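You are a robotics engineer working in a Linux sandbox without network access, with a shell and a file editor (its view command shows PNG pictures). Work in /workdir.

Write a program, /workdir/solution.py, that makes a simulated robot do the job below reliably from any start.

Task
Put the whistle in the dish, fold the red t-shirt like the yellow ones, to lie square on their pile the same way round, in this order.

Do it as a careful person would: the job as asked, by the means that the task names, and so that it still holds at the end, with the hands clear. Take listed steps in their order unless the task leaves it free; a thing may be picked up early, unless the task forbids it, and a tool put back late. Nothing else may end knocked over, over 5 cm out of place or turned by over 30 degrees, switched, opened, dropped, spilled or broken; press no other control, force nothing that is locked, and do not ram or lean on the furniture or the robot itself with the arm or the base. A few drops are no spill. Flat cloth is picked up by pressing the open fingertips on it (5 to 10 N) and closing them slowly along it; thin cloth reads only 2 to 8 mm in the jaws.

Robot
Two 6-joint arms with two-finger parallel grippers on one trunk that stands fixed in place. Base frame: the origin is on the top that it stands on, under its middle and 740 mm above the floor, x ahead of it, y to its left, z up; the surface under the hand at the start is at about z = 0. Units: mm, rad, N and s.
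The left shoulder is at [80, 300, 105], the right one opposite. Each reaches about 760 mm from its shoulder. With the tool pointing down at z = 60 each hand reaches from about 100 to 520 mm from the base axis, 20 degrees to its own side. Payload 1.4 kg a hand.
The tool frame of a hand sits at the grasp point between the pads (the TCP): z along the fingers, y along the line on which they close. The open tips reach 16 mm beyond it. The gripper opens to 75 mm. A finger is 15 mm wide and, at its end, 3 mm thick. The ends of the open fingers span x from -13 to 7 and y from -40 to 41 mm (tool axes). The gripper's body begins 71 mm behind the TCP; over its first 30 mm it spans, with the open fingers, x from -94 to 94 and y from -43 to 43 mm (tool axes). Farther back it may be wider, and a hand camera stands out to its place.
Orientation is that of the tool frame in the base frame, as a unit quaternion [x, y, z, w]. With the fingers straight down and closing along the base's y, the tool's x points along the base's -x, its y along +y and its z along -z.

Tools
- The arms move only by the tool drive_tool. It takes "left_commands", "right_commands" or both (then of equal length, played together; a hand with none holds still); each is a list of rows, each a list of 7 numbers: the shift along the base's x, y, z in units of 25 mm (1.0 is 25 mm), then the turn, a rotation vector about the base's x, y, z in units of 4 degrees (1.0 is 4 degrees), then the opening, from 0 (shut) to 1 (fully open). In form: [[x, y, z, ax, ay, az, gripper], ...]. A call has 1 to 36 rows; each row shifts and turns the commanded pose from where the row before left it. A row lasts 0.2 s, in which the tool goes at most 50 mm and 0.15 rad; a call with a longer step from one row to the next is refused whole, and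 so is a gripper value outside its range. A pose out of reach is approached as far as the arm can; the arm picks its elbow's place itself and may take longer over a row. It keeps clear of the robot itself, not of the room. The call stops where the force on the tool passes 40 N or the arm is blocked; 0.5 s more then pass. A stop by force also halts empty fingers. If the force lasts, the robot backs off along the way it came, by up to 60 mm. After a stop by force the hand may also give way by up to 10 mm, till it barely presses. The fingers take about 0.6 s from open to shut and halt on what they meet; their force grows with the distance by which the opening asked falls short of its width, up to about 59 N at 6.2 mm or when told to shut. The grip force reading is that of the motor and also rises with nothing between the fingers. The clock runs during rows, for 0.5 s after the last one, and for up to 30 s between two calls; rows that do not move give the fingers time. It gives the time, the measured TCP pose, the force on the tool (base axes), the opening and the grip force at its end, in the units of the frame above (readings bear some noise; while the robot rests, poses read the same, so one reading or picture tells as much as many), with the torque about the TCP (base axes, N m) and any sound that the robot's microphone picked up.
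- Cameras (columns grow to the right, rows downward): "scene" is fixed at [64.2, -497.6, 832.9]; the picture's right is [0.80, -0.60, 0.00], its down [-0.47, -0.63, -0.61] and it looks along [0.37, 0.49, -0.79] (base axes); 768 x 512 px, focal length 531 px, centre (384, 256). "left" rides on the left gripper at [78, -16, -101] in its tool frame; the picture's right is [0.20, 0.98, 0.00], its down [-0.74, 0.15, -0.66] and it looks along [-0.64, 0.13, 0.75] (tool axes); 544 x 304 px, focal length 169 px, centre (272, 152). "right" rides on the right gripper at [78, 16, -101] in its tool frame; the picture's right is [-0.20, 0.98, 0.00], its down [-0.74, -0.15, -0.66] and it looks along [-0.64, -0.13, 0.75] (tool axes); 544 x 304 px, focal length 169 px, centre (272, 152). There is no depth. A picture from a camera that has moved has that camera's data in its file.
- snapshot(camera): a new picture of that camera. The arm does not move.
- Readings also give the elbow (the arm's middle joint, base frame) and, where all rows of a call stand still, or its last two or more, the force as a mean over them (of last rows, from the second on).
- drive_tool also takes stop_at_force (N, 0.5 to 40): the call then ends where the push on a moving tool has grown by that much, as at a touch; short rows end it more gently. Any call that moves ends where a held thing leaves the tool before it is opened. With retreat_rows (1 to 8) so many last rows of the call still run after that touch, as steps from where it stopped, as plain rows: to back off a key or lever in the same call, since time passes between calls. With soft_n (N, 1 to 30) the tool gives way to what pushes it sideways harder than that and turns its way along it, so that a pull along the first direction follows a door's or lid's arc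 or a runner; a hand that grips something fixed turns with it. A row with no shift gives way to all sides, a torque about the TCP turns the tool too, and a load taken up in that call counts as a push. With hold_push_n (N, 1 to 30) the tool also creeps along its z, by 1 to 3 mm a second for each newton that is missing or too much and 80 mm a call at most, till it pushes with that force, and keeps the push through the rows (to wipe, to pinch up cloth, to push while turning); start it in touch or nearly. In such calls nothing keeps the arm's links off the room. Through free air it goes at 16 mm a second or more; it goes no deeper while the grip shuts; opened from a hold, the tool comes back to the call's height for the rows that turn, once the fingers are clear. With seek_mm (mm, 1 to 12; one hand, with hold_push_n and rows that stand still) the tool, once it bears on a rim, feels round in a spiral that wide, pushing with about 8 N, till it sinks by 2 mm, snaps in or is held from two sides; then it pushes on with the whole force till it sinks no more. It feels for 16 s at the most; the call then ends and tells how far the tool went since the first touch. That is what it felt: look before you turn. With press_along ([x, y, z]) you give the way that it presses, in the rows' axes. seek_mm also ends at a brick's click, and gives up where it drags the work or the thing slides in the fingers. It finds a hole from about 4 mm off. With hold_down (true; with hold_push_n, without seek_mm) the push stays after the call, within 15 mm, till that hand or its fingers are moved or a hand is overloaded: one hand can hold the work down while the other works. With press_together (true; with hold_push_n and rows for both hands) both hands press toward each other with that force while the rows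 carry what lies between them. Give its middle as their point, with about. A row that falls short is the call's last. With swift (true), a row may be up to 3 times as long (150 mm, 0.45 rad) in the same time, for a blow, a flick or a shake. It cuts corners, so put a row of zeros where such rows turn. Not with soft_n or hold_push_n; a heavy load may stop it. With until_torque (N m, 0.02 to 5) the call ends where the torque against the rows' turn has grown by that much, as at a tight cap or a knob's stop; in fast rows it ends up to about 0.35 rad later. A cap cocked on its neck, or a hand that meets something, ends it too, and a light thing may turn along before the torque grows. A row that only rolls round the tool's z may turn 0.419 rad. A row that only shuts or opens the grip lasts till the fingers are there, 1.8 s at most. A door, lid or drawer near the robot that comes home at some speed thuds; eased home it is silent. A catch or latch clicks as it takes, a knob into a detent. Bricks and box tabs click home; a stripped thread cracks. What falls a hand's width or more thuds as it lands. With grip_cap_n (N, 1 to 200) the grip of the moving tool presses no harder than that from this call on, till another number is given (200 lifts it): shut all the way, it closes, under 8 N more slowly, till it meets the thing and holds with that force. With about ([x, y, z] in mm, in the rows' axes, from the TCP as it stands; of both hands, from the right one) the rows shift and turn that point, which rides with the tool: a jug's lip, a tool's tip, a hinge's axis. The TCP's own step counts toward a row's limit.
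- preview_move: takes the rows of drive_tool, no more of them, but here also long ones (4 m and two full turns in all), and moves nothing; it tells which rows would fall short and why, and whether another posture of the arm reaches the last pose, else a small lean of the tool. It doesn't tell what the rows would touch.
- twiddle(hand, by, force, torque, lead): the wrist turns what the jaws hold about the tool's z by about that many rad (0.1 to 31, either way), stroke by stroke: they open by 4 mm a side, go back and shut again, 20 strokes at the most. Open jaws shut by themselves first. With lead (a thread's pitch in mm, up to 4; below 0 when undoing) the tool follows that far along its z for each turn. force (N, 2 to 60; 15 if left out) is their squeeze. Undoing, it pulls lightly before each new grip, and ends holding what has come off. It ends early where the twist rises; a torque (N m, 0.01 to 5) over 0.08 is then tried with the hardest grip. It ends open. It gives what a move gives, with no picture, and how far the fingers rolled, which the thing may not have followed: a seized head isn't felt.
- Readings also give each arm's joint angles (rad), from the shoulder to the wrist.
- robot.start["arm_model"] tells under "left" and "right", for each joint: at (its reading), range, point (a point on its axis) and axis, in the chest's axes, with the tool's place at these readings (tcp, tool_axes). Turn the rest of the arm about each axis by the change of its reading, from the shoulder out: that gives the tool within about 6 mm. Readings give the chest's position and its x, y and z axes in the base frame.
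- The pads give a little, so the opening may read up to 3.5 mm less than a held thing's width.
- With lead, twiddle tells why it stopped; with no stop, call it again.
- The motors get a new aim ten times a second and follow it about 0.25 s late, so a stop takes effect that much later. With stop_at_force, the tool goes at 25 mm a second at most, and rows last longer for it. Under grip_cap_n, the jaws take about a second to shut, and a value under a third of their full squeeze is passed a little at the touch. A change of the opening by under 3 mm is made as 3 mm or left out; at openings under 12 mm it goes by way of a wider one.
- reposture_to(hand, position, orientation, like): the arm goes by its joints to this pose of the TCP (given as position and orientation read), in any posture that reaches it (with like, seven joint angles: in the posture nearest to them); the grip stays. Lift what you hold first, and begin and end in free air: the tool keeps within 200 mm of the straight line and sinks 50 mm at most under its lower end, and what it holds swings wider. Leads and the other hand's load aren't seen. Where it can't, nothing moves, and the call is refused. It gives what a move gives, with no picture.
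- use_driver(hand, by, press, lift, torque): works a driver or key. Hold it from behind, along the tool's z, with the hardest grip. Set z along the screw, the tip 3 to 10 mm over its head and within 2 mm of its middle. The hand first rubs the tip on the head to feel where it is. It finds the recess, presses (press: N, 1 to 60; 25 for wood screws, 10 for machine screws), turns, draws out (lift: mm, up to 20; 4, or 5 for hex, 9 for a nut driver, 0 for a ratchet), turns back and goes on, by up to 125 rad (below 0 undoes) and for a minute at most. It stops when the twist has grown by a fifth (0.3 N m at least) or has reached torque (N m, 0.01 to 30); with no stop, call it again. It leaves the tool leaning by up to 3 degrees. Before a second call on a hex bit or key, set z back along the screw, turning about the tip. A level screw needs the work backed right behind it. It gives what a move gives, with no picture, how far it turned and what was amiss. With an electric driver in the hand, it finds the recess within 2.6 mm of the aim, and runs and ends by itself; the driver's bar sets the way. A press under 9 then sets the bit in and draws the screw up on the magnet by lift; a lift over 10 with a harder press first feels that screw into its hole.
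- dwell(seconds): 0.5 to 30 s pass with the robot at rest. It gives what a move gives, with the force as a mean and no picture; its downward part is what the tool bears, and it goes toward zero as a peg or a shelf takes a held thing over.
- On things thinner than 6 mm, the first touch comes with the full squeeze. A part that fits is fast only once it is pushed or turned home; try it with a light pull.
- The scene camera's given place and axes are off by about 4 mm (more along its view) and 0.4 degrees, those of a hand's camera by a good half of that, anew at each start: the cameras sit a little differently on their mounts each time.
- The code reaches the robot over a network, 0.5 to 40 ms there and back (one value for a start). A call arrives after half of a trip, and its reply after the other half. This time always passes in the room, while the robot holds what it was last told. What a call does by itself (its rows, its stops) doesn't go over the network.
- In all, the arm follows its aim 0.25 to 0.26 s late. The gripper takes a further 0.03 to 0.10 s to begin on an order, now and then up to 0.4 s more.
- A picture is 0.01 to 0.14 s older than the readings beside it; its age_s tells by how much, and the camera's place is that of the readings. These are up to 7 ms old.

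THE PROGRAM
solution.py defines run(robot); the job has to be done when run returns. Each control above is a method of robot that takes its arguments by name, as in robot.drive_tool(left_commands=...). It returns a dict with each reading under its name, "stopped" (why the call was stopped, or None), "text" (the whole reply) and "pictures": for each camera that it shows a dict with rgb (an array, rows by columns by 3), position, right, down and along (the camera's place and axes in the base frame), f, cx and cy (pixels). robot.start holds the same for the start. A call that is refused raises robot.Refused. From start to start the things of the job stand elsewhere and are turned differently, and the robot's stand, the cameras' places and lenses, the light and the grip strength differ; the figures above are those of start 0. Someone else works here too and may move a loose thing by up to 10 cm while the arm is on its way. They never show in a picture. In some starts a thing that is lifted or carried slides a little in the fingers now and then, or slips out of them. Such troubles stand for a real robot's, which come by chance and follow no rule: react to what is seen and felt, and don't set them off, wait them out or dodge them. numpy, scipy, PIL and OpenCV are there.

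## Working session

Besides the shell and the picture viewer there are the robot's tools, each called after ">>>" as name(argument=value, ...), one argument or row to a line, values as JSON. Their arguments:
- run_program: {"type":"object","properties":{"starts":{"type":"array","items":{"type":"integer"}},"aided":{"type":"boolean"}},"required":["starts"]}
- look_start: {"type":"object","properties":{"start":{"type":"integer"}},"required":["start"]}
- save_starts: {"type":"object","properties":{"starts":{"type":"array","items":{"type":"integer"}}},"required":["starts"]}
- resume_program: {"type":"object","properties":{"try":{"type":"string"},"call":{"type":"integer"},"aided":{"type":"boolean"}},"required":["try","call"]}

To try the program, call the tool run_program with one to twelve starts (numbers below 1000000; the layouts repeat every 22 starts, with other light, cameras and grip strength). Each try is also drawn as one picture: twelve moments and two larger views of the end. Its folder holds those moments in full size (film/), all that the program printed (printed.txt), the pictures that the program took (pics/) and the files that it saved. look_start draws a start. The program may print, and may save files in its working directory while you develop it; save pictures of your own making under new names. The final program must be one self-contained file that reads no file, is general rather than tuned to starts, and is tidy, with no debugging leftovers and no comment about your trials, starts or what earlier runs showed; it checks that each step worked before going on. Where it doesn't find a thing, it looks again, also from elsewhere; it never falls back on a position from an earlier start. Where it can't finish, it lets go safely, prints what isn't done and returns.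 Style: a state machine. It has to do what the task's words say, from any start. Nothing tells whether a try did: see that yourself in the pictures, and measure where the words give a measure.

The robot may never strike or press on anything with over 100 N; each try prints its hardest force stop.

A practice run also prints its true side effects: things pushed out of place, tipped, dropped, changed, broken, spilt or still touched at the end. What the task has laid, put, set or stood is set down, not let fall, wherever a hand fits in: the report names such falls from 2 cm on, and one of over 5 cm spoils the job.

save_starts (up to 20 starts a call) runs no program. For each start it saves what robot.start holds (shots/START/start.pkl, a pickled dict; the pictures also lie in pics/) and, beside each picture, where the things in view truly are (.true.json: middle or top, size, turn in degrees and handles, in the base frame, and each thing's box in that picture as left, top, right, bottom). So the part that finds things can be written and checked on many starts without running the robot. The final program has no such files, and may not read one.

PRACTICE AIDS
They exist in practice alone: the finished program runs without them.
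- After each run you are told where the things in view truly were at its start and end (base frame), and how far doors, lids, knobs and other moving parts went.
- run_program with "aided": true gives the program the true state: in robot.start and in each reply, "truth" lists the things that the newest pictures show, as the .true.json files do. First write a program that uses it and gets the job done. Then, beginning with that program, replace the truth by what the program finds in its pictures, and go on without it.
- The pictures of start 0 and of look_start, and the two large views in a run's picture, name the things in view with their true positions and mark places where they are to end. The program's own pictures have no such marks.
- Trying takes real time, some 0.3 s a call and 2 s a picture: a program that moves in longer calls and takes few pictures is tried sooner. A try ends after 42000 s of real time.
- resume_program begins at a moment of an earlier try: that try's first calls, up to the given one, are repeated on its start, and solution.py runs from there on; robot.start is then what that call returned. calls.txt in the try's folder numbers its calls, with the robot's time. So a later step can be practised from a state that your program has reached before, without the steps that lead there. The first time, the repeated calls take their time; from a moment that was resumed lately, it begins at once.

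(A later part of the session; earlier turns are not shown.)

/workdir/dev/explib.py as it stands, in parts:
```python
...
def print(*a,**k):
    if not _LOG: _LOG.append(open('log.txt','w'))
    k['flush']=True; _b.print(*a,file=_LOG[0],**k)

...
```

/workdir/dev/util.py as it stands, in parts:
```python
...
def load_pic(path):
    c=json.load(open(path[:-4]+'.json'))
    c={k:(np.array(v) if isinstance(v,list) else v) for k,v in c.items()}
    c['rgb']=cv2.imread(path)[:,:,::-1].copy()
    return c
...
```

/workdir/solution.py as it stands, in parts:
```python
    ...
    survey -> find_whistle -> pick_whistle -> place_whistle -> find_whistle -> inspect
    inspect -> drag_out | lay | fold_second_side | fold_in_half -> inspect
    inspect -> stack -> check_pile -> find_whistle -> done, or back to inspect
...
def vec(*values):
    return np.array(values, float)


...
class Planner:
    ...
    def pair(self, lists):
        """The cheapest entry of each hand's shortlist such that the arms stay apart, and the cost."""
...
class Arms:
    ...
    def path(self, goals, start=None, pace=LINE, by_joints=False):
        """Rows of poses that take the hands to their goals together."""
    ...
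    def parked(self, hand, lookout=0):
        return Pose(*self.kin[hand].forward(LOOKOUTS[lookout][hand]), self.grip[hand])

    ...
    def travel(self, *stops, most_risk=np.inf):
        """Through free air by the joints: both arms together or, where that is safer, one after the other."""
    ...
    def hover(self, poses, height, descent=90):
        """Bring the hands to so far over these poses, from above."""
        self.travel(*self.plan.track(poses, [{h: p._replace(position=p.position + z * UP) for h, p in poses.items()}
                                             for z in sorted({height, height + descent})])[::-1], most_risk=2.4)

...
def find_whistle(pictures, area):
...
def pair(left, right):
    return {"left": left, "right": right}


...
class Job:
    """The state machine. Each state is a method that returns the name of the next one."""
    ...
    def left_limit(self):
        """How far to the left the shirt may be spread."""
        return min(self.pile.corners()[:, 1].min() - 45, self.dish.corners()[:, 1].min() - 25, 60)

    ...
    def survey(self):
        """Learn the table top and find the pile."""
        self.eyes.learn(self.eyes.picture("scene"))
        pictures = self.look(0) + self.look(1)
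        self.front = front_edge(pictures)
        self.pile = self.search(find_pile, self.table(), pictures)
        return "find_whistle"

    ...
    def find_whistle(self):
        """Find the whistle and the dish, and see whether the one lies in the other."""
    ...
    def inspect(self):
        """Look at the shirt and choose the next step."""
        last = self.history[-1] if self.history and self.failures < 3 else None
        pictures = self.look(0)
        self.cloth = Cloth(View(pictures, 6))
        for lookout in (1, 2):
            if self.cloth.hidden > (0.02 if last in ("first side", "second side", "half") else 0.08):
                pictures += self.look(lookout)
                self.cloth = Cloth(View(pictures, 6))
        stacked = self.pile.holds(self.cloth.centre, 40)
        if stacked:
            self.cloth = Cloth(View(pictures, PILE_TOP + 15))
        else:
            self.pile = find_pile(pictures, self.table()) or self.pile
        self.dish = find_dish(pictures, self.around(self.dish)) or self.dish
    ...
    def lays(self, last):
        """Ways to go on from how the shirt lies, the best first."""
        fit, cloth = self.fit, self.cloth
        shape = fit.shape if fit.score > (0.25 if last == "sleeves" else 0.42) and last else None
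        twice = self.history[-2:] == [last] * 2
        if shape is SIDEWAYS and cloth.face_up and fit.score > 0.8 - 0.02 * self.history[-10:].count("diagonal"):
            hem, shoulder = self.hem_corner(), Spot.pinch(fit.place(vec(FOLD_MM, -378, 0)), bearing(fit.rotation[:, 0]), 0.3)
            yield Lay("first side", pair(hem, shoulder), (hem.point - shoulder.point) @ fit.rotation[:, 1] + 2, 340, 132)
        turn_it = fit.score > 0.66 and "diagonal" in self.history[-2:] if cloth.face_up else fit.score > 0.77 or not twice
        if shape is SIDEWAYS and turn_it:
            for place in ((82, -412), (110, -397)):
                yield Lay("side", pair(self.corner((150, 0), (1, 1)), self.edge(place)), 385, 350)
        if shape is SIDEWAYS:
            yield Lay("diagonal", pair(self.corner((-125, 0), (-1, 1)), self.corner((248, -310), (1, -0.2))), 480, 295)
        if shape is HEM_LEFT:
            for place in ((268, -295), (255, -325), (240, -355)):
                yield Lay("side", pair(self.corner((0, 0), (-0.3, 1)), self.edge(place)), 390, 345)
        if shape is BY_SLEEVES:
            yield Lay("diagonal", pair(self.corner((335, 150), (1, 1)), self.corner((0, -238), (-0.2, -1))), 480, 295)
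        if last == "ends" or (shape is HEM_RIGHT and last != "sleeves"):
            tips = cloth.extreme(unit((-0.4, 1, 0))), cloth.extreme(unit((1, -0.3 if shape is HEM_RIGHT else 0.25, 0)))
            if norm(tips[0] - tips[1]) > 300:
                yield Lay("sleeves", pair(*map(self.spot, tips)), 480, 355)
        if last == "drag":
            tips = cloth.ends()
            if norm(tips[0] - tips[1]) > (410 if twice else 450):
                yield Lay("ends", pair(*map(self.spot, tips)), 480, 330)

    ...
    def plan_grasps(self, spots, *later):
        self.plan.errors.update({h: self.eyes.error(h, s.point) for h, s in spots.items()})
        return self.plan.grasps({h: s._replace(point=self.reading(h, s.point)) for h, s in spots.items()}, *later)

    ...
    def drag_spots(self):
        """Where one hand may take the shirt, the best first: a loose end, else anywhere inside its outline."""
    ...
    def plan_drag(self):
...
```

```bash
cd /workdir; cat src/motion.py src/vision.py
```

```text
# Joint angles from which the hand cameras overlook the table: the first pair suits the shirt, the second the pile and the dish.
LOOKOUTS = ({"left": vec(0.19, 0.05, 0.91, 1.38, 0.93, -1.7), "right": vec(-1.25, -0.16, 1.25, 1.38, -0.39, 1.66)},
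            {"left": vec(0.45, 0.08, 1.05, 1.32, 0.63, -1.65), "right": vec(-0.13, -0.16, 1.49, 1.32, -0.68, 1.43)},
            {"left": vec(-0.3, -0.2, 1.1, 1.38, 0.5, -1.5), "right": vec(-1.6, -0.3, 1.3, 1.38, -0.2, 1.6)},
            {"left": vec(-0.04, -0.18, 1.1, 1.33, -0.15, 1.65), "right": vec(-0.26, -0.23, 1.18, 1.31, 0.09, 1.72)})
LEFT_CAMERA = vec(78, -16, -101)


class Arms:
    """Plays paths of tool poses on both arms and keeps the newest readings."""

    LINE, QUICK = (48.0, 0.14), (100.0, 0.3)

    def __init__(self, robot):
        self.robot = robot
        self.readings = robot.start
        self.plan = Planner(robot.start["arm_model"])
        self.kin = self.plan.kin
        self.grip = {h: min(self.width(h) / OPEN_MM, 1.0) for h in HANDS}
        self.aim = {h: self.pose(h) for h in HANDS}

    def read(self, hand, name):
        return np.array(self.readings[f"{hand}_{name}"], float)

    def width(self, hand):
        return float(self.read(hand, "gripper_width"))

    def pose(self, hand):
        axes = Rotation.from_quat(self.read(hand, "orientation")).as_matrix()
        return Pose(self.read(hand, "position"), axes, self.grip[hand])

    def joints(self, hand):
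        return self.kin[hand].from_readings(self.read(hand, "joint angles"))

    def path(self, goals, start=None, pace=LINE, by_joints=False):
        """Rows of poses that take the hands to their goals together."""
        start = start or self.aim

        def poses(hand, count):
            a, b, kin = start[hand], goals[hand], self.kin[hand]
            shares = np.arange(count + 1) / count
            if by_joints:
                qa, qb = kin.inverse(*a[:2])[0], kin.inverse(*b[:2])[0]
                return [Pose(*kin.forward(qa + (qb - qa) * s), b.grip) for s in shares]
            swing = turn_between(a.axes, b.axes)
            return [Pose(a.position + (b.position - a.position) * s, turn(swing * s) @ a.axes, b.grip)
                    for s in shares]

        count = 1
        while True:
            tracks = {h: poses(h, count) for h in goals}
            excess = max(max(norm(b.position - a.position) / pace[0],
                             norm(turn_between(a.axes, b.axes)) / pace[1])
                         for track in tracks.values() for a, b in zip(track, track[1:]))
            if excess <= 1:
                return [{h: tracks[h][k] for h in goals} for k in range(1, count + 1)]
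            count = max(count + 1, int(count * excess))

    def through(self, stops, start=None, **how):
        """One path through several sets of goals."""
        rows = []
        for goals in stops:
            rows += self.path(goals, rows[-1] if rows else start, **how)
        return rows

    def commands(self, rows, start):
        result = {}
        for hand in rows[0]:
            track = [start[hand]] + [row[hand] for row in rows]
            result[f"{hand}_commands"] = [
                [*map(float, (b.position - a.position) / 25),
                 *map(float, np.degrees(turn_between(a.axes, b.axes)) / 4), float(b.grip)]
                for a, b in zip(track, track[1:])]
        return result

    def settle(self, hands, sunk=0.0):
        """Take the measured poses as the ones aimed at, or as lying so far over them."""
        self.aim.update(self.shifted(hands, -sunk * UP))

    def play(self, rows, slack=45.0, **options):
        for first in range(0, len(rows), 36):
            part = rows[first:first + 36]
            commands = self.commands(part, self.aim)
            steps = np.abs(np.concatenate(list(commands.values())))
            long = norm(steps[:, :3]).max() > 1.98 or norm(steps[:, 3:6]).max() > 2.1
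            self.readings = self.robot.drive_tool(**commands, **options, **({"swift": True} if long else {}))
            self.aim.update(part[-1])
            self.grip.update({h: p.grip for h, p in part[-1].items()})
            short = any(norm(self.pose(h).position - p.position) > slack for h, p in part[-1].items())
            if self.readings["stopped"] or short:
                self.settle(part[-1])
                raise Stuck(self.readings["stopped"] or "a hand fell short of its goal")

    def move(self, *stops, **how):
        self.play(self.through(stops, **how))

    def arrive(self, goals):
        """Make up for what the soft joints have left the hands short of their goals."""
        for _ in range(2):
            misses = {h: goal.tip - self.pose(h).tip for h, goal in goals.items()}
            if max(map(norm, misses.values())) > 4:
                self.play(self.path({h: self.aim[h]._replace(position=self.aim[h].position + np.clip(0.9 * miss, -14, 14))
                                     for h, miss in misses.items()}, pace=(8, 0.14)), slack=80)

    def shifted(self, hands, shift, grip=None):
        poses = {h: self.pose(h) for h in hands}
        return {h: Pose(p.position + shift, p.axes, p.grip if grip is None else grip) for h, p in poses.items()}

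    def parked(self, hand, lookout=0):
        return Pose(*self.kin[hand].forward(LOOKOUTS[lookout][hand]), self.grip[hand])

    def part(self):
        """Take arms that have come close away from each other."""
        self.settle(HANDS)
        self.move(*({h: Pose(*self.kin[h].forward(q), self.grip[h]) for h, q in joints.items()}
                    for joints in self.plan.parting({h: self.joints(h) for h in HANDS})), by_joints=True)

    def travel(self, *stops, most_risk=np.inf):
        """Through free air by the joints: both arms together or, where that is safer, one after the other."""
        alone = {h: [{h: stop[h]} for stop in stops] for h in stops[0]}
        routes, costed = [[stops]], []
        for h in alone if len(alone) == 2 else ():
            routes += [[alone[h], alone[other(h)]], [[{h: self.parked(h)}], alone[other(h)], alone[h]]]
        for route in routes:
            legs, rows = [], [self.aim]
            for leg in route:
                legs.append(self.through(leg, rows[-1], pace=self.QUICK, by_joints=True))
                rows += [{**rows[-1], **row} for row in legs[-1]]
            costed.append((self.plan.risk(rows), legs))
        risk, legs = min(costed, key=lambda entry: entry[0] + 0.4 * len(entry[1]))
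        if risk > most_risk:
            raise Stuck("the arms have no room")
        for leg in legs:
            self.play(leg)
        self.settle(alone)

    def hover(self, poses, height, descent=90):
        """Bring the hands to so far over these poses, from above."""
        self.travel(*self.plan.track(poses, [{h: p._replace(position=p.position + z * UP) for h, p in poses.items()}
                                             for z in sorted({height, height + descent})])[::-1], most_risk=2.4)

    def take(self, grasps):
        """Set the fingertips down and close them along the table."""
        down, press = {h: g.pose for h, g in grasps.items()}, dict(hold_push_n=6, press_along=[0, 0, -1], grip_cap_n=200)
        rows = self.path({h: p._replace(position=p.position + 22 * UP) for h, p in down.items()}, pace=(18, 0.14))
        self.play(rows + self.path(down, rows[-1], pace=(8.1, 0.14)), slack=50)
        rows = [{h: Pose(down[h].position + shut * (g.follow + g.pose.axes[:, 0]), down[h].axes, g.pose.grip * (1 - shut))
                 for h, g in grasps.items()} for shut in [0] * 7 + [0.25, 0.5, 0.75, 1, 1]]
        try:
            self.play(rows, slack=70, **press)
        except Stuck:
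            if "left the tool" not in str(self.readings["stopped"]):
                raise
            self.play([self.shifted(grasps, 0, 0.0)] * 4, **press)
        self.settle(grasps, 12.0)
        self.check_hold(grasps)

    def check_hold(self, hands):
        if any(self.width(h) < (0.6 if self.read(h, "grip_force") > 4 else 2) for h in hands):
            raise Stuck("a hand is empty")

    def release(self, hands, grip=0.3, brushes=()):
        """Open a little, draw the fingers out along their length or brush the cloth's edge flat with them, and rise."""
        start = {h: self.aim[h]._replace(grip=grip) for h in hands}
        rows = [{h: p._replace(position=p.position - 0.6 * k * p.axes[:, 2]) for h, p in start.items()} for k in (1, 2, 3, 4)]
        away = {h: (27 + grip * OPEN_MM / 2) * brushes[h] + max(2.2 * self.width(h), 9) * UP if h in brushes
                else -30 * p.axes[:, 2] for h, p in start.items()}
        stops = self.plan.track(start, [{h: p._replace(position=p.position + away[h] + up * UP + self.outward(h, p) * share)
                                         for h, p in start.items()} for up, share in ((0, 0.4), (55, 1))])
        self.play(rows + self.through(stops, rows[-1], pace=(30, 0.2), by_joints=True), slack=80)
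        self.settle(hands)

    def outward(self, hand, pose):
        """The shift that takes a hand out of the cramped ring round its arm's base."""
        reach = (pose.position - self.kin[hand].base) * vec(1, 1, 0)
        return unit(reach) * max(160 - norm(reach), 0)


class Grid:
    """Square cells over a part of the table; the first index runs along x, the second along y."""

    def __init__(self, low, high, cell):
        self.low, self.cell = at_height(low, 0), cell
        steps = [np.arange(a, b, cell) for a, b in zip(low[:2], high[:2])]
        self.points = np.stack(np.meshgrid(*steps, [0.0], indexing="ij"), axis=-1)[:, :, 0]

    def sample(self, image, points, order=0):
        index = np.moveaxis((points - self.low)[..., :2], -1, 0) / self.cell
        return ndimage.map_coordinates(image.astype(np.float32), index, order=order, mode="nearest")

    def depth(self, mask):
        """Distance to the outline of the mask: above zero inside it, below zero outside."""
        inside, outside = (cv2.distanceTransform(np.uint8(m), cv2.DIST_L2, 5) for m in (mask, ~mask))
        return np.where(mask, inside - 0.5, 0.5 - outside) * self.cell

    def disc(self, radius):
        size = 2 * int(radius / self.cell + 0.5) + 1
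        return cv2.getStructuringElement(cv2.MORPH_ELLIPSE, (size, size))

    def opened(self, mask, radius):
        return cv2.morphologyEx(np.uint8(mask), cv2.MORPH_OPEN, self.disc(radius)) > 0

    def closed(self, mask, radius):
        return cv2.morphologyEx(np.uint8(mask), cv2.MORPH_CLOSE, self.disc(radius)) > 0

    def grown(self, mask, radius):
        return cv2.dilate(np.uint8(mask), self.disc(radius)) > 0

    def rectangle(self, mask):
        """The tightest rectangle round a mask, with the bearing of its long side."""
        centre, size, angle = cv2.minAreaRect(np.float32(self.points[mask][:, :2]))
        angle = np.radians(angle) + (np.pi / 2 if size[0] < size[1] else 0)
        return Block(at_height(centre, 0), wrap(angle, np.pi), (vec(max(size), min(size)) + self.cell) / 2, 0.0)

    def hull(self, mask):
        cells = np.int32(np.argwhere(mask)[:, ::-1])
        return cv2.fillConvexPoly(np.zeros(mask.shape, np.uint8), cv2.convexHull(cells), 1) > 0


TABLE = Grid((40, -800), (680, 500), 2.5)


def blobs(mask):
    """The connected parts of a mask, largest first."""
    labels, count = ndimage.label(mask)
    sizes = np.bincount(labels.ravel())[1:]
    return [labels == k + 1 for k in np.argsort(-sizes)[:min(count, 8)]]


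def detail(image, mask):
    """An image without its noise and its slow changes, within a mask."""
    fine, coarse = (cv2.GaussianBlur(np.float32(image * mask), (0, 0), spread)
                    / (cv2.GaussianBlur(np.float32(mask), (0, 0), spread) + 1e-6) for spread in (1.2, 7))
    return (fine - coarse) * mask


class Picture:
    """A camera picture, with the robot's own parts blanked out."""

    def __init__(self, data, balls, radii, gripper=None):
        self.rgb = np.float32(data["rgb"])
        self.position = np.array(data["position"], float)
        self.axes = np.array([data["right"], data["down"], data["along"]], float)
        self.focal, self.centre = data["f"], vec(data["cx"], data["cy"]) - 0.5
        self.neutral, self.trust = np.zeros(3), 1.0
        self.clear = np.full(self.rgb.shape[:2], 255, np.uint8)
        for pixel, depth, radius in zip(*self.project(balls), radii):
            if depth > radius + 20:
                stretch = np.hypot(1, norm(pixel - self.centre) / self.focal)
                cv2.circle(self.clear, np.int32(pixel).tolist(), int((radius + 8) * self.focal / depth * stretch), 0, -1)
        if gripper is not None:
            hull = cv2.convexHull(np.int32(self.project(gripper)[0]))
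            cv2.fillConvexPoly(self.clear, hull, 0)
            cv2.polylines(self.clear, [hull], True, 0, 9)

    def project(self, points):
        local = (points - self.position) @ self.axes.T
        return self.centre + self.focal * local[..., :2] / np.maximum(local[..., 2:], 1), local[..., 2]

    def flatten(self, grid, z):
        """Logarithms of the colours seen on the level z, against the table top's own, and how well
        each cell is seen (0: not at all)."""
        points = grid.points + z * UP
        pixels, depth = self.project(points)
        pixels = np.float32(np.clip(pixels, -9, 9999))
        colours = cv2.remap(self.rgb, pixels, None, cv2.INTER_LINEAR, borderMode=cv2.BORDER_REPLICATE)
        seen = (cv2.remap(self.clear, pixels, None, cv2.INTER_LINEAR) == 255) & (depth > 1)
        distance = norm(points - self.position)
        steepness = (self.position[2] - z) / distance
        quality = seen * (steepness > 0.35) * steepness ** 2 * self.focal / distance
        return np.log(colours + 8) - self.neutral, self.trust * quality

    def table_colour(self):
        """The commonest grey on the table, or None where too little of it shows."""
        colours, quality = self.flatten(TABLE, 0)
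        colours = colours[(quality > 0) & (np.abs(TABLE.points[..., 0] - 305) < 195)]
        colours = colours[np.abs(np.diff(colours)).max(axis=1) < 0.25]
        return np.median(colours, axis=0) if len(colours) > 500 else None


class View:
    """What pictures show on one level, sorted by colour; each cell comes from those that see it best."""

    def __init__(self, pictures, z, choosy=3):
        colours, quality = (np.array(a) for a in zip(*(picture.flatten(TABLE, z) for picture in pictures)))
        weights = (quality / (quality.max(axis=0) + 1e-9))[..., None] ** choosy
        colours = (colours * weights).sum(axis=0) / (weights.sum(axis=0) + 1e-9)
        self.level, self.seen = z, quality.max(axis=0) > 0
        self.light = colours.mean(axis=-1)
        red_green, green_blue = colours[..., 0] - colours[..., 1], colours[..., 1] - colours[..., 2]
        self.grey = self.seen & (np.abs(red_green) < 0.22) & (np.abs(green_blue) < 0.22)
        self.red = self.seen & (red_green - green_blue > 0.35) & (red_green > 0.45)
        self.yellow = self.seen & (green_blue - red_green > 0.25) & (green_blue > 0.45)
        self.warmth = self.seen * np.minimum(red_green + green_blue, 4 * np.minimum(red_green, green_blue + 0.05))
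        self.whiteness = self.seen * (self.light - np.abs(red_green) / 2 - np.abs(green_blue))
        self.bare = self.grey & (np.abs(self.light) < 0.4)

    def grain(self):
        """The fine pattern of the bare table top, and where that shows."""
        bare = ~TABLE.grown(~self.bare, 8)
        return np.clip(detail(self.light, bare), -0.05, 0.05), bare


class Eyes:
    """Takes pictures, and finds where a hand camera truly is from the pattern of the table top."""

    POLE = np.outer(np.arange(30, 900, 25), UP)
    POLE_RADII = np.where(POLE[:, 2] < 130, 45, 18)
    ARM_RADII = np.maximum(Kinematics.RADII, 38)

    def __init__(self, arms):
        self.arms = arms
        self.neutral = {}
        self.grain, self.weight = np.zeros((2,) + TABLE.points.shape[:2], np.float32)
        self.errors = {h: [] for h in HANDS}

    def picture(self, camera):
        data = self.arms.robot.snapshot(camera=camera)["pictures"][camera]
        balls = [self.arms.kin[h].balls(self.arms.joints(h))[:12 if h == camera else None] for h in HANDS]
        radii = [self.ARM_RADII[:len(b)] for b in balls]
        picture = Picture(data, np.vstack(balls + [self.POLE]), np.concatenate(radii + [self.POLE_RADII]),
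                          self.gripper_hull(camera) if camera in HANDS else None)
        if self.neutral.get(camera) is None:
            self.neutral[camera] = picture.table_colour()
        if self.neutral[camera] is not None:
            picture.neutral = self.neutral[camera]
        if camera in HANDS:
            tcp, axes = self.arms.pose(camera).position, picture.axes
            local = axes @ (tcp - picture.position)
            if self.register(picture):
                self.errors[camera].append((tcp, picture.position + local @ picture.axes - tcp,
                                            turn_between(axes.T, picture.axes.T)))
            else:
                shift, twist = self.misreading(camera, tcp)
                picture.trust, picture.axes = 0.3, axes @ turn(-twist)
                picture.position = tcp + shift - local @ picture.axes
        return picture

    def misreading(self, hand, point):
        """The shift and the turn by which a hand near this point truly differs from how it is read."""
        if not self.errors[hand]:
            return np.zeros((2, 3))
        known = np.array(self.errors[hand])
        return np.average(known[:, 1:], axis=0, weights=1 / (norm(known[:, 0] - point) ** 2 + 30 ** 2) ** 2)

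    def error(self, hand, point):
        return self.misreading(hand, point)[0] * vec(1, 1, 0)

    def gripper_hull(self, hand):
        pose, half = self.arms.pose(hand), self.arms.width(hand) / 2
        outline = ((5, half + 3, 12), (-14, half + 3, 16), (-2, half + 22, -62), (-80, half + 30, -55),
                   (-10, 62, -75), (-10, 55, -105), (-80, 55, -130))
        return pose.position + np.array([(x, side * y, z) for side in (-1, 1) for x, y, z in outline]) @ pose.axes.T

    def learn(self, picture):
        """Add the table's pattern from a picture of known pose, where none is known yet."""
        pattern, bare = View([picture], 0).grain()
        new = bare & (self.weight == 0) & (picture.trust == 1)
        self.grain[new], self.weight[new] = pattern[new], 1

    def matches(self, picture, reach):
        """Points of the table as the picture places them, and where their pattern truly lies."""
        pattern, bare = View([picture], 0).grain()
        padded, side, pairs = np.pad(self.grain, reach), 12, []
        for i in range(side, len(bare) - side, 7):
            for j in range(side, len(bare[0]) - side, 7):
                patch = np.s_[i - side:i + side, j - side:j + side]
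                if bare[patch].mean() > 0.7 and self.weight[patch].mean() > 0.6:
                    window = padded[i - side:i + side + 2 * reach, j - side:j + side + 2 * reach]
                    _, score, _, at = cv2.minMaxLoc(cv2.matchTemplate(window, pattern[patch], cv2.TM_CCOEFF_NORMED))
                    if score > 0.45:
                        pairs.append(TABLE.points[i, j] + np.outer((0, TABLE.cell), vec(at[1] - reach, at[0] - reach, 0)))
        return np.swapaxes(np.reshape(pairs, (-1, 2, 3)), 0, 1)

    def register(self, picture):
        """Correct the picture's pose; tells whether that worked."""
        position, axes, change = picture.position, picture.axes, np.zeros(6)

        def pose(change):
            return position + 9 * change[:3], axes @ turn(0.06 * change[3:]).T

        def misses(change):
            place, turned = pose(change)
            world = rays @ turned
            return (place - world * place[2] / world[:, 2:] - true)[:, :2]

        def residuals(change, spread):
            miss = misses(change)
            return np.append(miss / np.hypot(spread, norm(miss))[:, None], change / 2)

        for reach, spreads in ((24, (25, 10, 5)), (8, (5, 3)), (4, (3,))):
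            seen, true = self.matches(picture, reach)
            if len(seen) < 12:
                break
            rays = (seen - picture.position) @ picture.axes.T
            for spread in spreads:
                change = optimize.least_squares(residuals, change, args=(spread,), max_nfev=30).x
            picture.position, picture.axes = pose(change)
        else:
            if (norm(misses(change)) < 3).sum() > max(10, 0.6 * len(seen)) and np.abs(change).max() < 4:
                return True
        picture.position, picture.axes = position, axes
        return False
```

```bash
cd /workdir; cat src/things.py src/shirt.py; cat dev/util.py | head -40
```

```text
WHISTLE_HALF, DISH_HALF, PILE_HALF = vec(27, 11), vec(51, 36), vec(108, 88)
WHISTLE_TOP, DISH_TOP, PILE_TOP = 22.0, 18.0, 50.0
FOLDED_HALF = vec(114, 94)


def find_box(strength, seen, levels, half, limit):
    """The patch that stands out in strength and comes nearest to a rectangle of this size, or None."""
    best, area = None, 4 * half.prod() / TABLE.cell ** 2
    for level in levels:
        labels, _ = ndimage.label(strength > level, np.ones((3, 3)))
        sizes = np.bincount(labels.ravel())
        for label in np.flatnonzero((sizes > 0.3 * area) & (sizes < 2 * area)):
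            patch = labels == label
            box, hull = TABLE.rectangle(patch), TABLE.hull(patch)
            around = TABLE.grown(hull, 12) & ~TABLE.grown(hull, 5)
            misfit = (np.abs(box.half - half).sum() + 30 * max(0.85 - hull.sum() * TABLE.cell ** 2 / (4 * box.half.prod()), 0)
                      + 25 * (strength[around] > level - 0.08).mean() + 25 * max(0.8 - seen[around].mean(), 0))
            if misfit < limit and box.half[1] > 0.6 * half[1] and np.isfinite(strength[patch]).all():
                best, limit = box, misfit
    return best


def find_whistle(pictures, area):
    view = View(pictures, WHISTLE_TOP / 2)
    cloth = TABLE.grown(TABLE.opened(view.red | view.yellow, 20), 12)
    top = TABLE.grown(TABLE.opened(view.grey & (view.light > -0.4), 8), 45)
    strength = np.where(area & top & view.seen & ~cloth, view.warmth, np.inf)
    strength[TABLE.points[..., 0] > TABLE.points[area][:, 0].max(initial=0)] = 0  # it may reach onto the table's rim
    box = find_box(strength, view.seen, np.arange(0.25, 1.3, 0.1), WHISTLE_HALF, 17)
    return box and box._replace(top=WHISTLE_TOP)


def find_dish(pictures, area):
    view = View(pictures, DISH_TOP - 2)
    cloth = TABLE.closed(TABLE.opened(view.red | view.yellow, 15), 60)
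    box = find_box(view.whiteness * (area & ~cloth), view.seen, np.arange(0.08, 0.6, 0.05), DISH_HALF, 11)
    return box and box._replace(top=DISH_TOP)


def footprint(pictures, colour, levels, area):
    """The rectangle that a thick flat thing of this colour covers on all of the levels, or None."""
    parts = [blobs(TABLE.closed(TABLE.opened(getattr(View(pictures, z), colour) & area, 4), 15)) for z in levels]
    common = all(parts) and np.all([TABLE.hull(part[0]) for part in parts], axis=0)
    return TABLE.rectangle(common) if np.any(common) else None


def find_pile(pictures, area):
    """The yellow pile, with its yaw pointing from the collar to the fold, or None."""
    box = footprint(pictures, "yellow", (PILE_TOP - 4, 14), area)
    if box is None or np.abs(box.half - PILE_HALF).max() > 14:
        return None
    view = View(pictures, PILE_TOP - 4)
    printed = box.local(TABLE.points[box.holds(TABLE.points, -20) & view.seen & ~view.yellow])[:, 0]
    return box._replace(yaw=wrap(box.yaw + np.pi * (printed.mean() < 0)), top=PILE_TOP) if len(printed) else None


def front_edge(pictures):
    """How far ahead the table top reaches."""
    bare = blobs(TABLE.opened(View(pictures, 0).bare, 8))
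    if not bare:
        raise Stuck("the table is not in sight")
    return np.percentile(TABLE.points[bare[0]][:, 0], 99.5) + 12


class Cloth:
    """The red shirt as it lies on the table."""

    def __init__(self, view, least_area=8000):
        parts = blobs(TABLE.closed(TABLE.opened(view.red, 3), 5))
        if not parts or parts[0].sum() * TABLE.cell ** 2 < least_area:
            raise Stuck("the red shirt is not in sight")
        near = TABLE.grown(parts[0], 30)
        red = np.any([part for part in parts if (part & near).any()], axis=0)
        white = (view.whiteness > 0.2) & TABLE.closed(red, 75)
        self.mask = ndimage.binary_fill_holes(TABLE.closed(red | white, 5))
        self.print = TABLE.opened(self.mask & ~red & (view.light > np.median(view.light[red]) + 0.45), 3)
        self.level, self.red, self.light = view.level, red, np.float32(view.light)
        self.points = TABLE.points[self.mask]
        self.centre = self.points.mean(axis=0)
        self.area = len(self.points) * TABLE.cell ** 2
        self.face_up = self.print.sum() * TABLE.cell ** 2 > 250
        self.depth = cv2.GaussianBlur(TABLE.depth(self.mask), (0, 0), 1.5)
        slope = -np.stack(np.gradient(self.depth), axis=-1)
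        self.normals = slope / (norm(slope)[..., None] + 1e-6)
        rim = TABLE.grown(self.mask, 8) & ~self.mask
        self.hidden = (rim & ~view.seen).sum() / rim.sum()

    def extreme(self, outward, near=None, radius=50):
        """The cloth's farthest point in a direction, or the farthest one near a given point."""
        points = self.points
        if near is not None:
            distances = norm(points - near)
            points = points[distances < max(radius, distances.min() + 15)]
        reach = points @ outward
        return points[reach > reach.max() - 3].mean(axis=0)

    def shift_in(self, view, points, guess, misses):
        """How far the outline has shifted at these points of a newer view: the guess, plus the miss that fits best."""
        points = points[TABLE.sample(view.seen, points) > 0]
        wrong = TABLE.sample(self.mask, points - guess - misses[:, None]) != TABLE.sample(view.red, points)
        return guess + misses[(wrong.sum(axis=1) * TABLE.cell ** 2 + 15 * norm(misses)).argmin()]

    def nearest_edge(self, point):
        rim = TABLE.points[np.abs(self.depth) < TABLE.cell]
        return rim[norm(rim - point).argmin()]

    def inward(self, point):
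        return unit(self.points[norm(self.points - point) < 60].mean(axis=0) - point)

    def inside_corner(self, end, side, from_end, from_side):
        """The point so far inside the cloth from the edges that face these two directions."""
        reach = self.points @ end
        across = (self.points @ side)[np.abs(reach - reach.max() + 45) < 10].max() - from_side
        return self.rim(across * side, end) - from_end * end

    def rim(self, point, way):
        """Where a line through the point leaves the cloth for good."""
        aside = norm(np.cross(self.points - point, way))
        return point + way * ((self.points[aside < aside.min() + 6] - point) @ way).max()

    def collar(self, box):
        """The point midway between the collar's tips, at the rear end of the folded shirt's rectangle."""
        tips = [self.extreme(-heading(box.yaw), box.centre + turn(box.yaw * UP) @ vec(-box.half[0], side, 0), 40)
                for side in (-56, 56)]
        middle = box.local(sum(tips) / 2)
        return box.centre + turn(box.yaw * UP) @ vec(middle[0], np.clip(middle[1], -10, 10), 0)

    def ends(self):
        """The two points that lie farthest apart, the left one first."""
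        ways = heading(np.radians(np.arange(0, 180, 5)))
        way = ways[np.ptp(self.points @ ways.T, axis=0).argmax()]
        return self.extreme(way), self.extreme(-way)

    def box(self, yaw):
        """The rectangle that the cloth's straight edges follow, with its yaw nearest to the given one."""
        def edges(k):
            local = self.points @ turn(yaw * UP)
            places = np.percentile(local[:, 1 - k], range(10, 91, 8), method="nearest")
            lanes = [local[np.abs(local[:, 1 - k] - at) < 4, k] for at in places]
            return places, np.array([(lane.min() - 0.5, lane.max() + 0.5) for lane in lanes])

        yaw += wrap(TABLE.rectangle(TABLE.opened(self.mask, 25)).yaw - yaw, np.pi / 2)
        places, sides = edges(1)
        yaw += np.clip(np.polyfit(places, sides.mean(axis=1), 1)[0], -0.2, 0.2)
        low, high = np.transpose([np.median(edges(k)[1], axis=0) for k in (0, 1)])
        return Block(turn(yaw * UP) @ at_height(low + high, 0) / 2, yaw, (high - low) / 2, 0.0)

    def excess(self, box):
        """How far the cloth sticks out of a rectangle, along it and across it."""
        return np.abs(box.local(self.points)[:, :2]).max(axis=0) - box.half

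    def cover(self, box):
        """The share of a rectangle that the cloth covers."""
        return self.mask[box.holds(TABLE.points)].mean()

    def neckline(self, box):
        """The lowest point of the collar's double seam, in the axes of the folded shirt's rectangle."""
        seams = np.minimum(cv2.morphologyEx(self.light, cv2.MORPH_BLACKHAT, TABLE.disc(6)), 0.2)
        seams *= (self.depth > 6) & ~TABLE.grown(self.print, 10)
        places = Grid((10 - box.half[0], -50), (70 - box.half[0], 51), 2.5).points.reshape(-1, 1, 3)
        arcs = (places - 40 * X + radius * heading(np.linspace(-1.1, 1.1, 21)) for radius in (40, 52, 55, 58))
        inner, *outer = (TABLE.sample(seams, box.centre + arc @ turn(-box.yaw * UP), 1).mean(axis=1) for arc in arcs)
        return places[(inner + np.max(outer, axis=0)).argmax(), 0]

    def creases(self, box):
        """How much the shading varies over the folded shirt's plain parts, apart from its rim and collar."""
        marks = TABLE.grown(~self.red & (self.depth > 12), 10) | (norm(box.local(TABLE.points) + box.half[0] * X) < 72)
        plain = (self.depth > 20) & ~marks
        return detail(self.light, plain)[plain].std() if plain.any() else np.inf

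    def flaws(self, pile):
        """The flaws of the shirt as it lies folded on the pile, each as a share of what is allowed."""
        if not self.face_up:
            return {"print": np.inf}
        box = self.box(pile.yaw)
        on_pile, size = pile.local(self.points)[:, :2], np.ptp(box.local(self.points)[:, :2], axis=0)
        return {"edges": np.abs(np.array([on_pile.max(axis=0), -on_pile.min(axis=0)]) - FOLDED_HALF).max() / 24,
                "size": max(*np.abs(size - 2 * FOLDED_HALF), *2 * (FOLDED_HALF - box.half)) / 24,
                "outline": (self.excess(box) / (18, 15)).max(),
                "turn": abs(box.yaw - pile.yaw) / 0.14,
                "squareness": (1 - self.area / size.prod()) / 0.22,
                "creases": self.creases(box) / 0.075,
                "print": np.abs(box.local(TABLE.points[self.print]).mean(axis=0) - 42 * X).max() / 30,
                "collar": abs(self.neckline(box)[1]) / 24}


def trace(corners, step):
    """Evenly spaced points round a counter-clockwise polygon, and the outward normals there."""
    points, normals = [], []
    for a, b in zip(corners, np.roll(corners, -1, axis=0)):
        count = max(round(norm(b - a) / step), 1)
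        points += [a + (b - a) * (k + 0.5) / count for k in range(count)]
        normals += [np.cross(unit(b - a), UP)] * count
    return np.array(points), np.array(normals)


class Shape:
    """The outline of the shirt when it has been laid out in a certain way (x ahead, y to the left).

    The edge nearer than x = loose is the one that the hands let go of, and may lie anyhow."""

    def __init__(self, name, corners, loose, give):
        self.name, self.loose, self.give = name, loose, give
        self.corners = np.array(corners, float) @ np.eye(2, 3)
        outline, normals = trace(self.corners, 12)
        firm = outline[:, 0] > loose
        self.outline, self.normals = outline[firm], normals[firm]
        self.middle = outline.mean(axis=0)
        self.knots = self.middle + np.array([(x, y, 0) for x in range(-180, 181, 120) for y in range(-240, 241, 120)])

    def basis(self, points):
        """The ways in which the shape can be bent, stretched and shifted."""
        bumps = np.exp(-(norm(points[..., None, :] - self.knots) / 130) ** 2)
        return np.concatenate([self.give * bumps, 0.006 * self.give * (points - self.middle)[..., :2],
                               30 + 0 * points[..., :1]], axis=-1)


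SLANT = ((0, 0), (185, 150), (200, 120), (285, 130), (275, 275), (245, 350), (180, 425), (110, 455), (0, 490))
BY_SLEEVES = Shape("by sleeves", ((-15, -235), (15, -240), (75, -205), (85, -158), (335, -150), (335, 150), (85, 158),
                                  (75, 205), (15, 240), (-15, 235)), 0, 8)
HEM_RIGHT = Shape("hem right", SLANT, 5, 14)
HEM_LEFT = Shape("hem left", [(x, -y) for x, y in SLANT[::-1]], 5, 14)
SIDEWAYS = Shape("sideways", ((-115, -395), (-56, -427), (0, -412), (56, -427), (128, -388), (248, -310), (198, -232),
                              (155, -245), (150, 0), (-115, 0)), -70, 8)
SHAPES = (BY_SLEEVES, HEM_RIGHT, HEM_LEFT, SIDEWAYS)


class Fit:
    """A shape, placed and bent so as to follow the cloth's outline."""

    def __init__(self, cloth, shape):
        self.cloth, self.shape = cloth, shape
        _, self.middle, angle = max((self.placing(a) for a in np.radians(np.arange(-30, 31, 5))), key=lambda p: p[0])
        self.rotation = turn(angle * UP)
        basis = shape.basis(shape.outline)
        self.bend = np.zeros((basis.shape[1], 2))
        for spread in (30, 30, 22, 22, 16, 16, 12, 12):
            depth, normals, agree = self.compare()
            weights = agree / (1 + (depth / np.where(depth > 0, 2 * spread, spread)) ** 2) ** 2 / 8 ** 2
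            rows = (basis[:, :, None] * normals[:, None, :]).reshape(len(basis), -1)
            wanted = depth + rows @ self.bend.ravel()
            self.bend = np.linalg.solve((rows.T * weights) @ rows + np.eye(rows.shape[1]),
                                        (rows.T * weights) @ wanted).reshape(-1, 2)
        depth, _, agree = self.compare()
        self.matched = agree * np.exp(-(depth / 9) ** 2)
        region = self.region(self.place(trace(shape.corners, 10)[0]))
        near = ((TABLE.points - self.middle) @ self.rotation + shape.middle)[..., 0] < shape.loose + 20
        self.odd = ((region != cloth.mask) * np.where(near, 0.3, 1)).sum() / region.sum()
        self.score = self.matched.mean() - 2 * self.odd - 0.005 * (self.bend ** 2).sum()

    def placing(self, angle):
        """Where the stiff shape fits best at this angle: how well, the place of its middle, the angle."""
        cloth, shape, cell, half = self.cloth, self.shape, 4 * TABLE.cell, 32
        edge = np.exp(-(cloth.depth / 22) ** 2)[..., None] * cloth.normals
        image = cv2.blur(np.float32(np.dstack([edge, cloth.mask])), (4, 4))[::4, ::4]
        rotation = turn(angle * UP)

        def cells(points):
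            return np.int32(((points - shape.middle) @ rotation.T)[:, :2] / cell + half + 0.5)

        layers = np.zeros((3, 2 * half + 1, 2 * half + 1), np.float32)
        layers[(slice(2), *cells(shape.outline).T)] = (shape.normals @ rotation.T)[:, :2].T
        cv2.fillPoly(layers[2], [cells(shape.corners)[:, ::-1]], 0.2)
        image = np.pad(image, ((half, half), (half, half), (0, 0)))
        _, score, _, at = cv2.minMaxLoc(cv2.matchTemplate(image, np.dstack(layers), cv2.TM_CCORR))
        return score, TABLE.low + cell * vec(at[1], at[0], 0), angle

    def place(self, points):
        """Where points of the shape lie on the table."""
        return (self.middle + (points - self.shape.middle) @ self.rotation.T
                + self.shape.basis(points) @ self.bend @ np.eye(2, 3))

    def region(self, points):
        cells = np.int32((points - TABLE.low)[:, 1::-1] / TABLE.cell + 0.5)
        return cv2.fillPoly(np.zeros(self.cloth.mask.shape, np.uint8), [cells], 1) > 0

    def compare(self):
        """For the shape's outline: how deep in the cloth, the cloth's normal, and how well they agree."""
        points = self.place(self.shape.outline)
        normals = np.stack([TABLE.sample(self.cloth.normals[..., k], points, 1) for k in (0, 1)], axis=-1)
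        cosine = (normals * (self.shape.normals @ self.rotation.T)[:, :2]).sum(axis=-1)
        return TABLE.sample(self.cloth.depth, points, 1), normals, np.clip((cosine - 0.6) / 0.25, 0, 1)
import pickle, json, numpy as np, cv2, sys, glob, os
sys.path.insert(0,'/workdir/dev')
from montage import montage
def load_pic(path):
    c=json.load(open(path[:-4]+'.json'))
    c={k:(np.array(v) if isinstance(v,list) else v) for k,v in c.items()}
    c['rgb']=cv2.imread(path)[:,:,::-1].copy()
    return c
def project(c,P):
    d=np.asarray(P,float)-c['position']
    z=d@c['along']
    return np.stack([c['cx']+c['f']*(d@c['right'])/z, c['cy']+c['f']*(d@c['down'])/z],-1), z
def top(c,z=0,x0=-100,x1=700,y0=-900,y1=550,res=2.0,grid=True):
    xs=np.arange(x1,x0,-res); ys=np.arange(y1,y0,-res)
    X,Y=np.meshgrid(xs,ys,indexing='ij')
    uv,d=project(c,np.stack([X,Y,np.full_like(X,z)],-1))
    uv[d<=1]=-10
    im=cv2.remap(c['rgb'][:,:,::-1],(uv[...,0]-.5).astype('f4'),(uv[...,1]-.5).astype('f4'),cv2.INTER_CUBIC)
    im=np.ascontiguousarray(im)
    if grid:
        for x in range(int(np.ceil(x0/100))*100,int(x1),100):
            for y in range(int(np.ceil(y0/100))*100,int(y1),100):
                p=(int((y1-y)/res),int((x1-x)/res)); cv2.drawMarker(im,p,(0,255,0),cv2.MARKER_CROSS,5,1)
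            cv2.putText(im,str(x),(0,int((x1-x)/res)),0,0.35,(0,255,255),1)
        for y in range(int(np.ceil(y0/100))*100,int(y1),100):
            cv2.putText(im,str(y),(int((y1-y)/res)-10,10),0,0.35,(0,255,255),1)
    return im
```

```bash
cd /workdir; for s in 298 300 301 302 303 304 305 306 307 308 309; do echo "$s: $(ls runs/063_start$s/pics/*.png | wc -l) pics; last: $(ls runs/063_start$s/pics/*.png | xargs -n1 basename | sort -n | tail -7 | tr '\n' ' ')"; tail -1 runs/063_start$s/calls.txt; ls -la --time-style=full-iso runs/063_start$s/printed.txt | cut -c30-; done; cat dev/draw.py; nproc; free -g
```

```text
298: 835 pics; last: 2213_left.png 2225_left.png 2227_left.png 2228_scene.png 2230_scene.png 2231_left.png 2232_right.png 
2200 3302.1 s drive_tool
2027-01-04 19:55:47.170305647 +0000 runs/063_start298/printed.txt
300: 96 pics; last: 256_left.png 268_left.png 270_left.png 271_scene.png 273_scene.png 274_left.png 275_right.png 
246 355.4 s drive_tool
027-01-04 14:06:56.972816410 +0000 runs/063_start300/printed.txt
301: 306 pics; last: 845_left.png 857_left.png 859_left.png 860_scene.png 862_scene.png 863_left.png 864_right.png 
828 1296.3 s drive_tool
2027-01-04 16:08:01.841081935 +0000 runs/063_start301/printed.txt
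302: 224 pics; last: 583_right.png 585_scene.png 586_left.png 587_right.png 589_scene.png 590_left.png 591_right.png 
554 796.7 s drive_tool
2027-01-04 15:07:54.420506941 +0000 runs/063_start302/printed.txt
303: 279 pics; last: 719_left.png 731_left.png 733_left.png 734_scene.png 736_scene.png 737_left.png 738_right.png 
702 1024.0 s drive_tool
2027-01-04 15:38:24.005016957 +0000 runs/063_start303/printed.txt
304: 491 pics; last: 1311_left.png 1323_left.png 1325_left.png 1326_scene.png 1328_scene.png 1329_left.png 1330_right.png 
1296 1969.5 s drive_tool
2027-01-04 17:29:58.284687696 +0000 runs/063_start304/printed.txt
305: 349 pics; last: 927_left.png 939_left.png 941_left.png 942_scene.png 944_scene.png 945_left.png 946_right.png 
912 1363.3 s drive_tool
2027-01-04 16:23:16.537115367 +0000 runs/063_start305/printed.txt
306: 313 pics; last: 873_left.png 885_left.png 887_left.png 888_scene.png 890_scene.png 891_left.png 892_right.png 
854 1296.9 s drive_tool
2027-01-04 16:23:19.589115478 +0000 runs/063_start306/printed.txt
307: 379 pics; last: 1113_left.png 1125_left.png 1127_left.png 1128_scene.png 1130_scene.png 1131_left.png 1132_right.png 
1095 1689.4 s drive_tool
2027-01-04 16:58:45.941193195 +0000 runs/063_start307/printed.txt
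308: 499 pics; last: 1302_left.png 1314_left.png 1316_left.png 1317_scene.png 1319_scene.png 1320_left.png 1321_right.png 
1285 1885.2 s drive_tool
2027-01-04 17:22:59.380672386 +0000 runs/063_start308/printed.txt
309: 435 pics; last: 1212_left.png 1224_left.png 1226_left.png 1227_scene.png 1229_scene.png 1230_left.png 1231_right.png 
1193 1872.8 s drive_tool
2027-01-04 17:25:21.660677586 +0000 runs/063_start309/printed.txt
def px(p): return np.int32(np.round(np.stack([TABLE.points.shape[1]-1-(p[...,1]-TABLE.low[1])/TABLE.cell,TABLE.points.shape[0]-1-(p[...,0]-TABLE.low[0])/TABLE.cell],-1)))
def paint(pics,z=6):
    C,Q=(np.array(a) for a in zip(*(p.flatten(TABLE,z) for p in pics))); W=Q[...,None]**3
    c=(C*W).sum(0)/(W.sum(0)+1e-12); im=np.clip(np.exp(c)*125-8,0,255)*(Q.max(0)>0)[...,None]
    return disp(np.uint8(im)[...,::-1])
def draw_fit(im,F):
    for p,m in zip(px(F.place(F.OUTLINE)),F.matched): cv2.circle(im,p.tolist(),1,(0,255,0) if m>.5 else (255,128,0),-1)
    return im
def crop(im,y0=-660,y1=180): 
    return im[24:240,int((500-y1)/2.5):int((500-y0)/2.5)]
2
               total        used        free      shared  buff/cache   available
Mem:               3           0           3           0           0           3
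Swap:              0           0           0
```

```bash
cd /workdir; cat > dev/replay.py <<'EOF'
"""Feed a try's saved pictures to solution.py's states (kinematics from the mock)."""
import sys, os, glob, importlib.util, numpy as np, cv2
sys.path[:0]=['/workdir/dev']
import mock
from util import load_pic
def load(path='/workdir/solution.py'):
    spec=importlib.util.spec_from_file_location('sol',path); m=importlib.util.module_from_spec(spec); spec.loader.exec_module(m); return m
class Replay(mock.Mock):
    def __init__(s,m,folder):
        super().__init__(m)
        s.files=sorted((int(os.path.basename(f).split('_')[0]),os.path.basename(f).split('_')[1][:-4],f) for f in glob.glob(folder+'/pics/*.png'))
        s.at=1
    def snapshot(s,camera):
        n,c,f=next(e for e in s.files if e[0]>=s.at and e[1]==camera); s.at=n+1
        return {'stopped':None,'pictures':{camera:load_pic(f)}}
def begin(m,folder):
    r=Replay(m,folder); j=m.Job(r); j.survey(); j.find_whistle(); return r,j
EOF
cat > /tmp/r302.py <<'EOF'
import sys; sys.path.insert(0,'/workdir/dev')
from replay import *
import traceback
np.set_printoptions(precision=2,suppress=True)
m=load(); r,j=begin(m,'/workdir/runs/063_start302')
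print(j.pile,j.dish,j.front)
j.history=['drag','ends','sleeves','diagonal','side','first side','second side','half','stack']*2
j.whistle_done=True
r.at=549
for k in range(11):
    j.failures=k
    try:
        st=j.inspect(); print(k,st,j.cloth.centre,j.cloth.area,j.cloth.level,j.cloth.hidden)
        if st=='drag_out':
            for sp in j.drag_spots():
                try: print('   ',sp.point,j.plan_grasps({'right':sp},{'right':m.vec(335,j.left_limit()-90,555)})[1])
                except m.Stuck as e: print('   ',sp.point,e)
            g,stops=j.plan_drag(); print('planned')
            j.arms.travel(m.pair(j.arms.parked('left',1),j.arms.parked('right')))
            j.arms.hover({'right':g['right'].pose},100); print('hovered')
    except (m.Stuck,ValueError) as e: print(k,'TROUBLE',repr(e)); traceback.print_exc(limit=-2)
EOF
PYTHONDONTWRITEBYTECODE=1 python3 /tmp/r302.py 2>&1 | tail -90
```

```text
Traceback (most recent call last):
  File "/tmp/r302.py", line 18, in <module>
    g,stops=j.plan_drag(); print('planned')
            ~~~~~~~~~~~^^
  File "/workdir/solution.py", line 1549, in plan_drag
    raise Stuck("the shirt is out of reach")
sol.Stuck: the shirt is out of reach
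Traceback (most recent call last):
  File "/tmp/r302.py", line 18, in <module>
    g,stops=j.plan_drag(); print('planned')
            ~~~~~~~~~~~^^
  File "/workdir/solution.py", line 1549, in plan_drag
    raise Stuck("the shirt is out of reach")
sol.Stuck: the shirt is out of reach
Traceback (most recent call last):
  File "/tmp/r302.py", line 18, in <module>
    g,stops=j.plan_drag(); print('planned')
            ~~~~~~~~~~~^^
  File "/workdir/solution.py", line 1549, in plan_drag
    raise Stuck("the shirt is out of reach")
sol.Stuck: the shirt is out of reach
Block(centre=array([293.68, 241.02,   0.  ]), yaw=np.float64(-0.04758309867060895), half=array([107.5 ,  93.41]), top=50.0) Block(centre=array([519.97, 293.88,   0.  ]), yaw=np.float64(-1.3633000919134943), half=array([50.76, 36.53]), top=18.0) 579.5
0 drag_out [247.08 467.85   0.  ] 26031.25 65.0 0.0
    [442.19 479.88   0.  ] a place is out of reach
    [ 40. 465.   0.] a place is out of reach
    [432.5 497.5   0. ] a place is out of reach
    [ 40.  497.5   0. ] a place is out of reach
    [ 40. 465.   0.] a place is out of reach
0 TROUBLE Stuck('the shirt is out of reach')
1 drag_out [246.99 467.86   0.  ] 26018.75 65.0 0.0
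    [438.7  477.92   0.  ] a place is out of reach
    [432.5 497.5   0. ] a place is out of reach
    [ 40.  497.5   0. ] a place is out of reach
    [ 40. 465.   0.] a place is out of reach
    [432.5 497.5   0. ] a place is out of reach
1 TROUBLE Stuck('the shirt is out of reach')
2 drag_out [246.99 467.86   0.  ] 26018.75 65.0 0.0
    [ 40.  497.5   0. ] a place is out of reach
    [ 40. 465.   0.] a place is out of reach
    [432.5 497.5   0. ] a place is out of reach
    [ 40.  497.5   0. ] a place is out of reach
2 TROUBLE Stuck('the shirt is out of reach')
3 drag_out [246.99 467.86   0.  ] 26018.75 65.0 0.0
    [ 40. 465.   0.] a place is out of reach
    [432.5 497.5   0. ] a place is out of reach
    [ 40.  497.5   0. ] a place is out of reach
    [ 40. 465.   0.] a place is out of reach
3 TROUBLE Stuck('the shirt is out of reach')
4 drag_out [247.09 467.86   0.  ] 26031.25 65.0 0.0
    [432.5 497.5   0. ] a place is out of reach
    [ 40.  497.5   0. ] a place is out of reach
    [ 40. 465.   0.] a place is out of reach
    [430. 480.   0.] a place is out of reach
4 TROUBLE Stuck('the shirt is out of reach')
5 drag_out [246.98 467.86   0.  ] 26018.75 65.0 0.0
    [ 40.  497.5   0. ] a place is out of reach
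    [ 40. 465.   0.] a place is out of reach
    [432.5 490.    0. ] a place is out of reach
    [ 40.  497.5   0. ] a place is out of reach
5 TROUBLE Stuck('the shirt is out of reach')
6 drag_out [246.98 467.86   0.  ] 26018.75 65.0 0.0
    [ 40. 465.   0.] a place is out of reach
    [432.5 490.    0. ] a place is out of reach
    [ 40.  497.5   0. ] a place is out of reach
    [ 40. 465.   0.] a place is out of reach
6 TROUBLE Stuck('the shirt is out of reach')
7 drag_out [246.98 467.86   0.  ] 26018.75 65.0 0.0
    [430. 480.   0.] a place is out of reach
    [ 40.  497.5   0. ] a place is out of reach
    [ 40. 465.   0.] a place is out of reach
    [425. 470.   0.] a place is out of reach
7 TROUBLE Stuck('the shirt is out of reach')
8 drag_out [246.93 467.85   0.  ] 26012.5 65.0 0.0
    [ 40.  497.5   0. ] a place is out of reach
    [ 40. 465.   0.] a place is out of reach
    [422.5 467.5   0. ] a place is out of reach
    [432.5 497.5   0. ] a place is out of reach
8 TROUBLE Stuck('the shirt is out of reach')
9 drag_out [247.03 467.86   0.  ] 26025.0 65.0 0.0
    [ 40. 465.   0.] a place is out of reach
    [422.5 467.5   0. ] a place is out of reach
    [432.5 497.5   0. ] a place is out of reach
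    [ 40. 465.   0.] a place is out of reach
9 TROUBLE Stuck('the shirt is out of reach')
10 drag_out [246.98 467.86   0.  ] 26018.75 65.0 0.0
    [422.5 467.5   0. ] a place is out of reach
    [432.5 497.5   0. ] a place is out of reach
    [ 40. 465.   0.] a place is out of reach
    [422.5 467.5   0. ] a place is out of reach
10 TROUBLE Stuck('the shirt is out of reach')
```

```bash
cd /workdir; python3 - <<'EOF'
import cv2,numpy as np
d='runs/063_start302/pics/'
a=[cv2.imread(d+n+'.png') for n in ('544_left','546_left','550_left','551_right')]
s=cv2.imread(d+'549_scene.png')
im=np.vstack([np.hstack(a[:2]),np.hstack(a[2:]),np.pad(s,((0,0),(0,1088-768),(0,0)))])
cv2.imwrite('/tmp/a.png',im)
EOF
```

```text
(no output)
```

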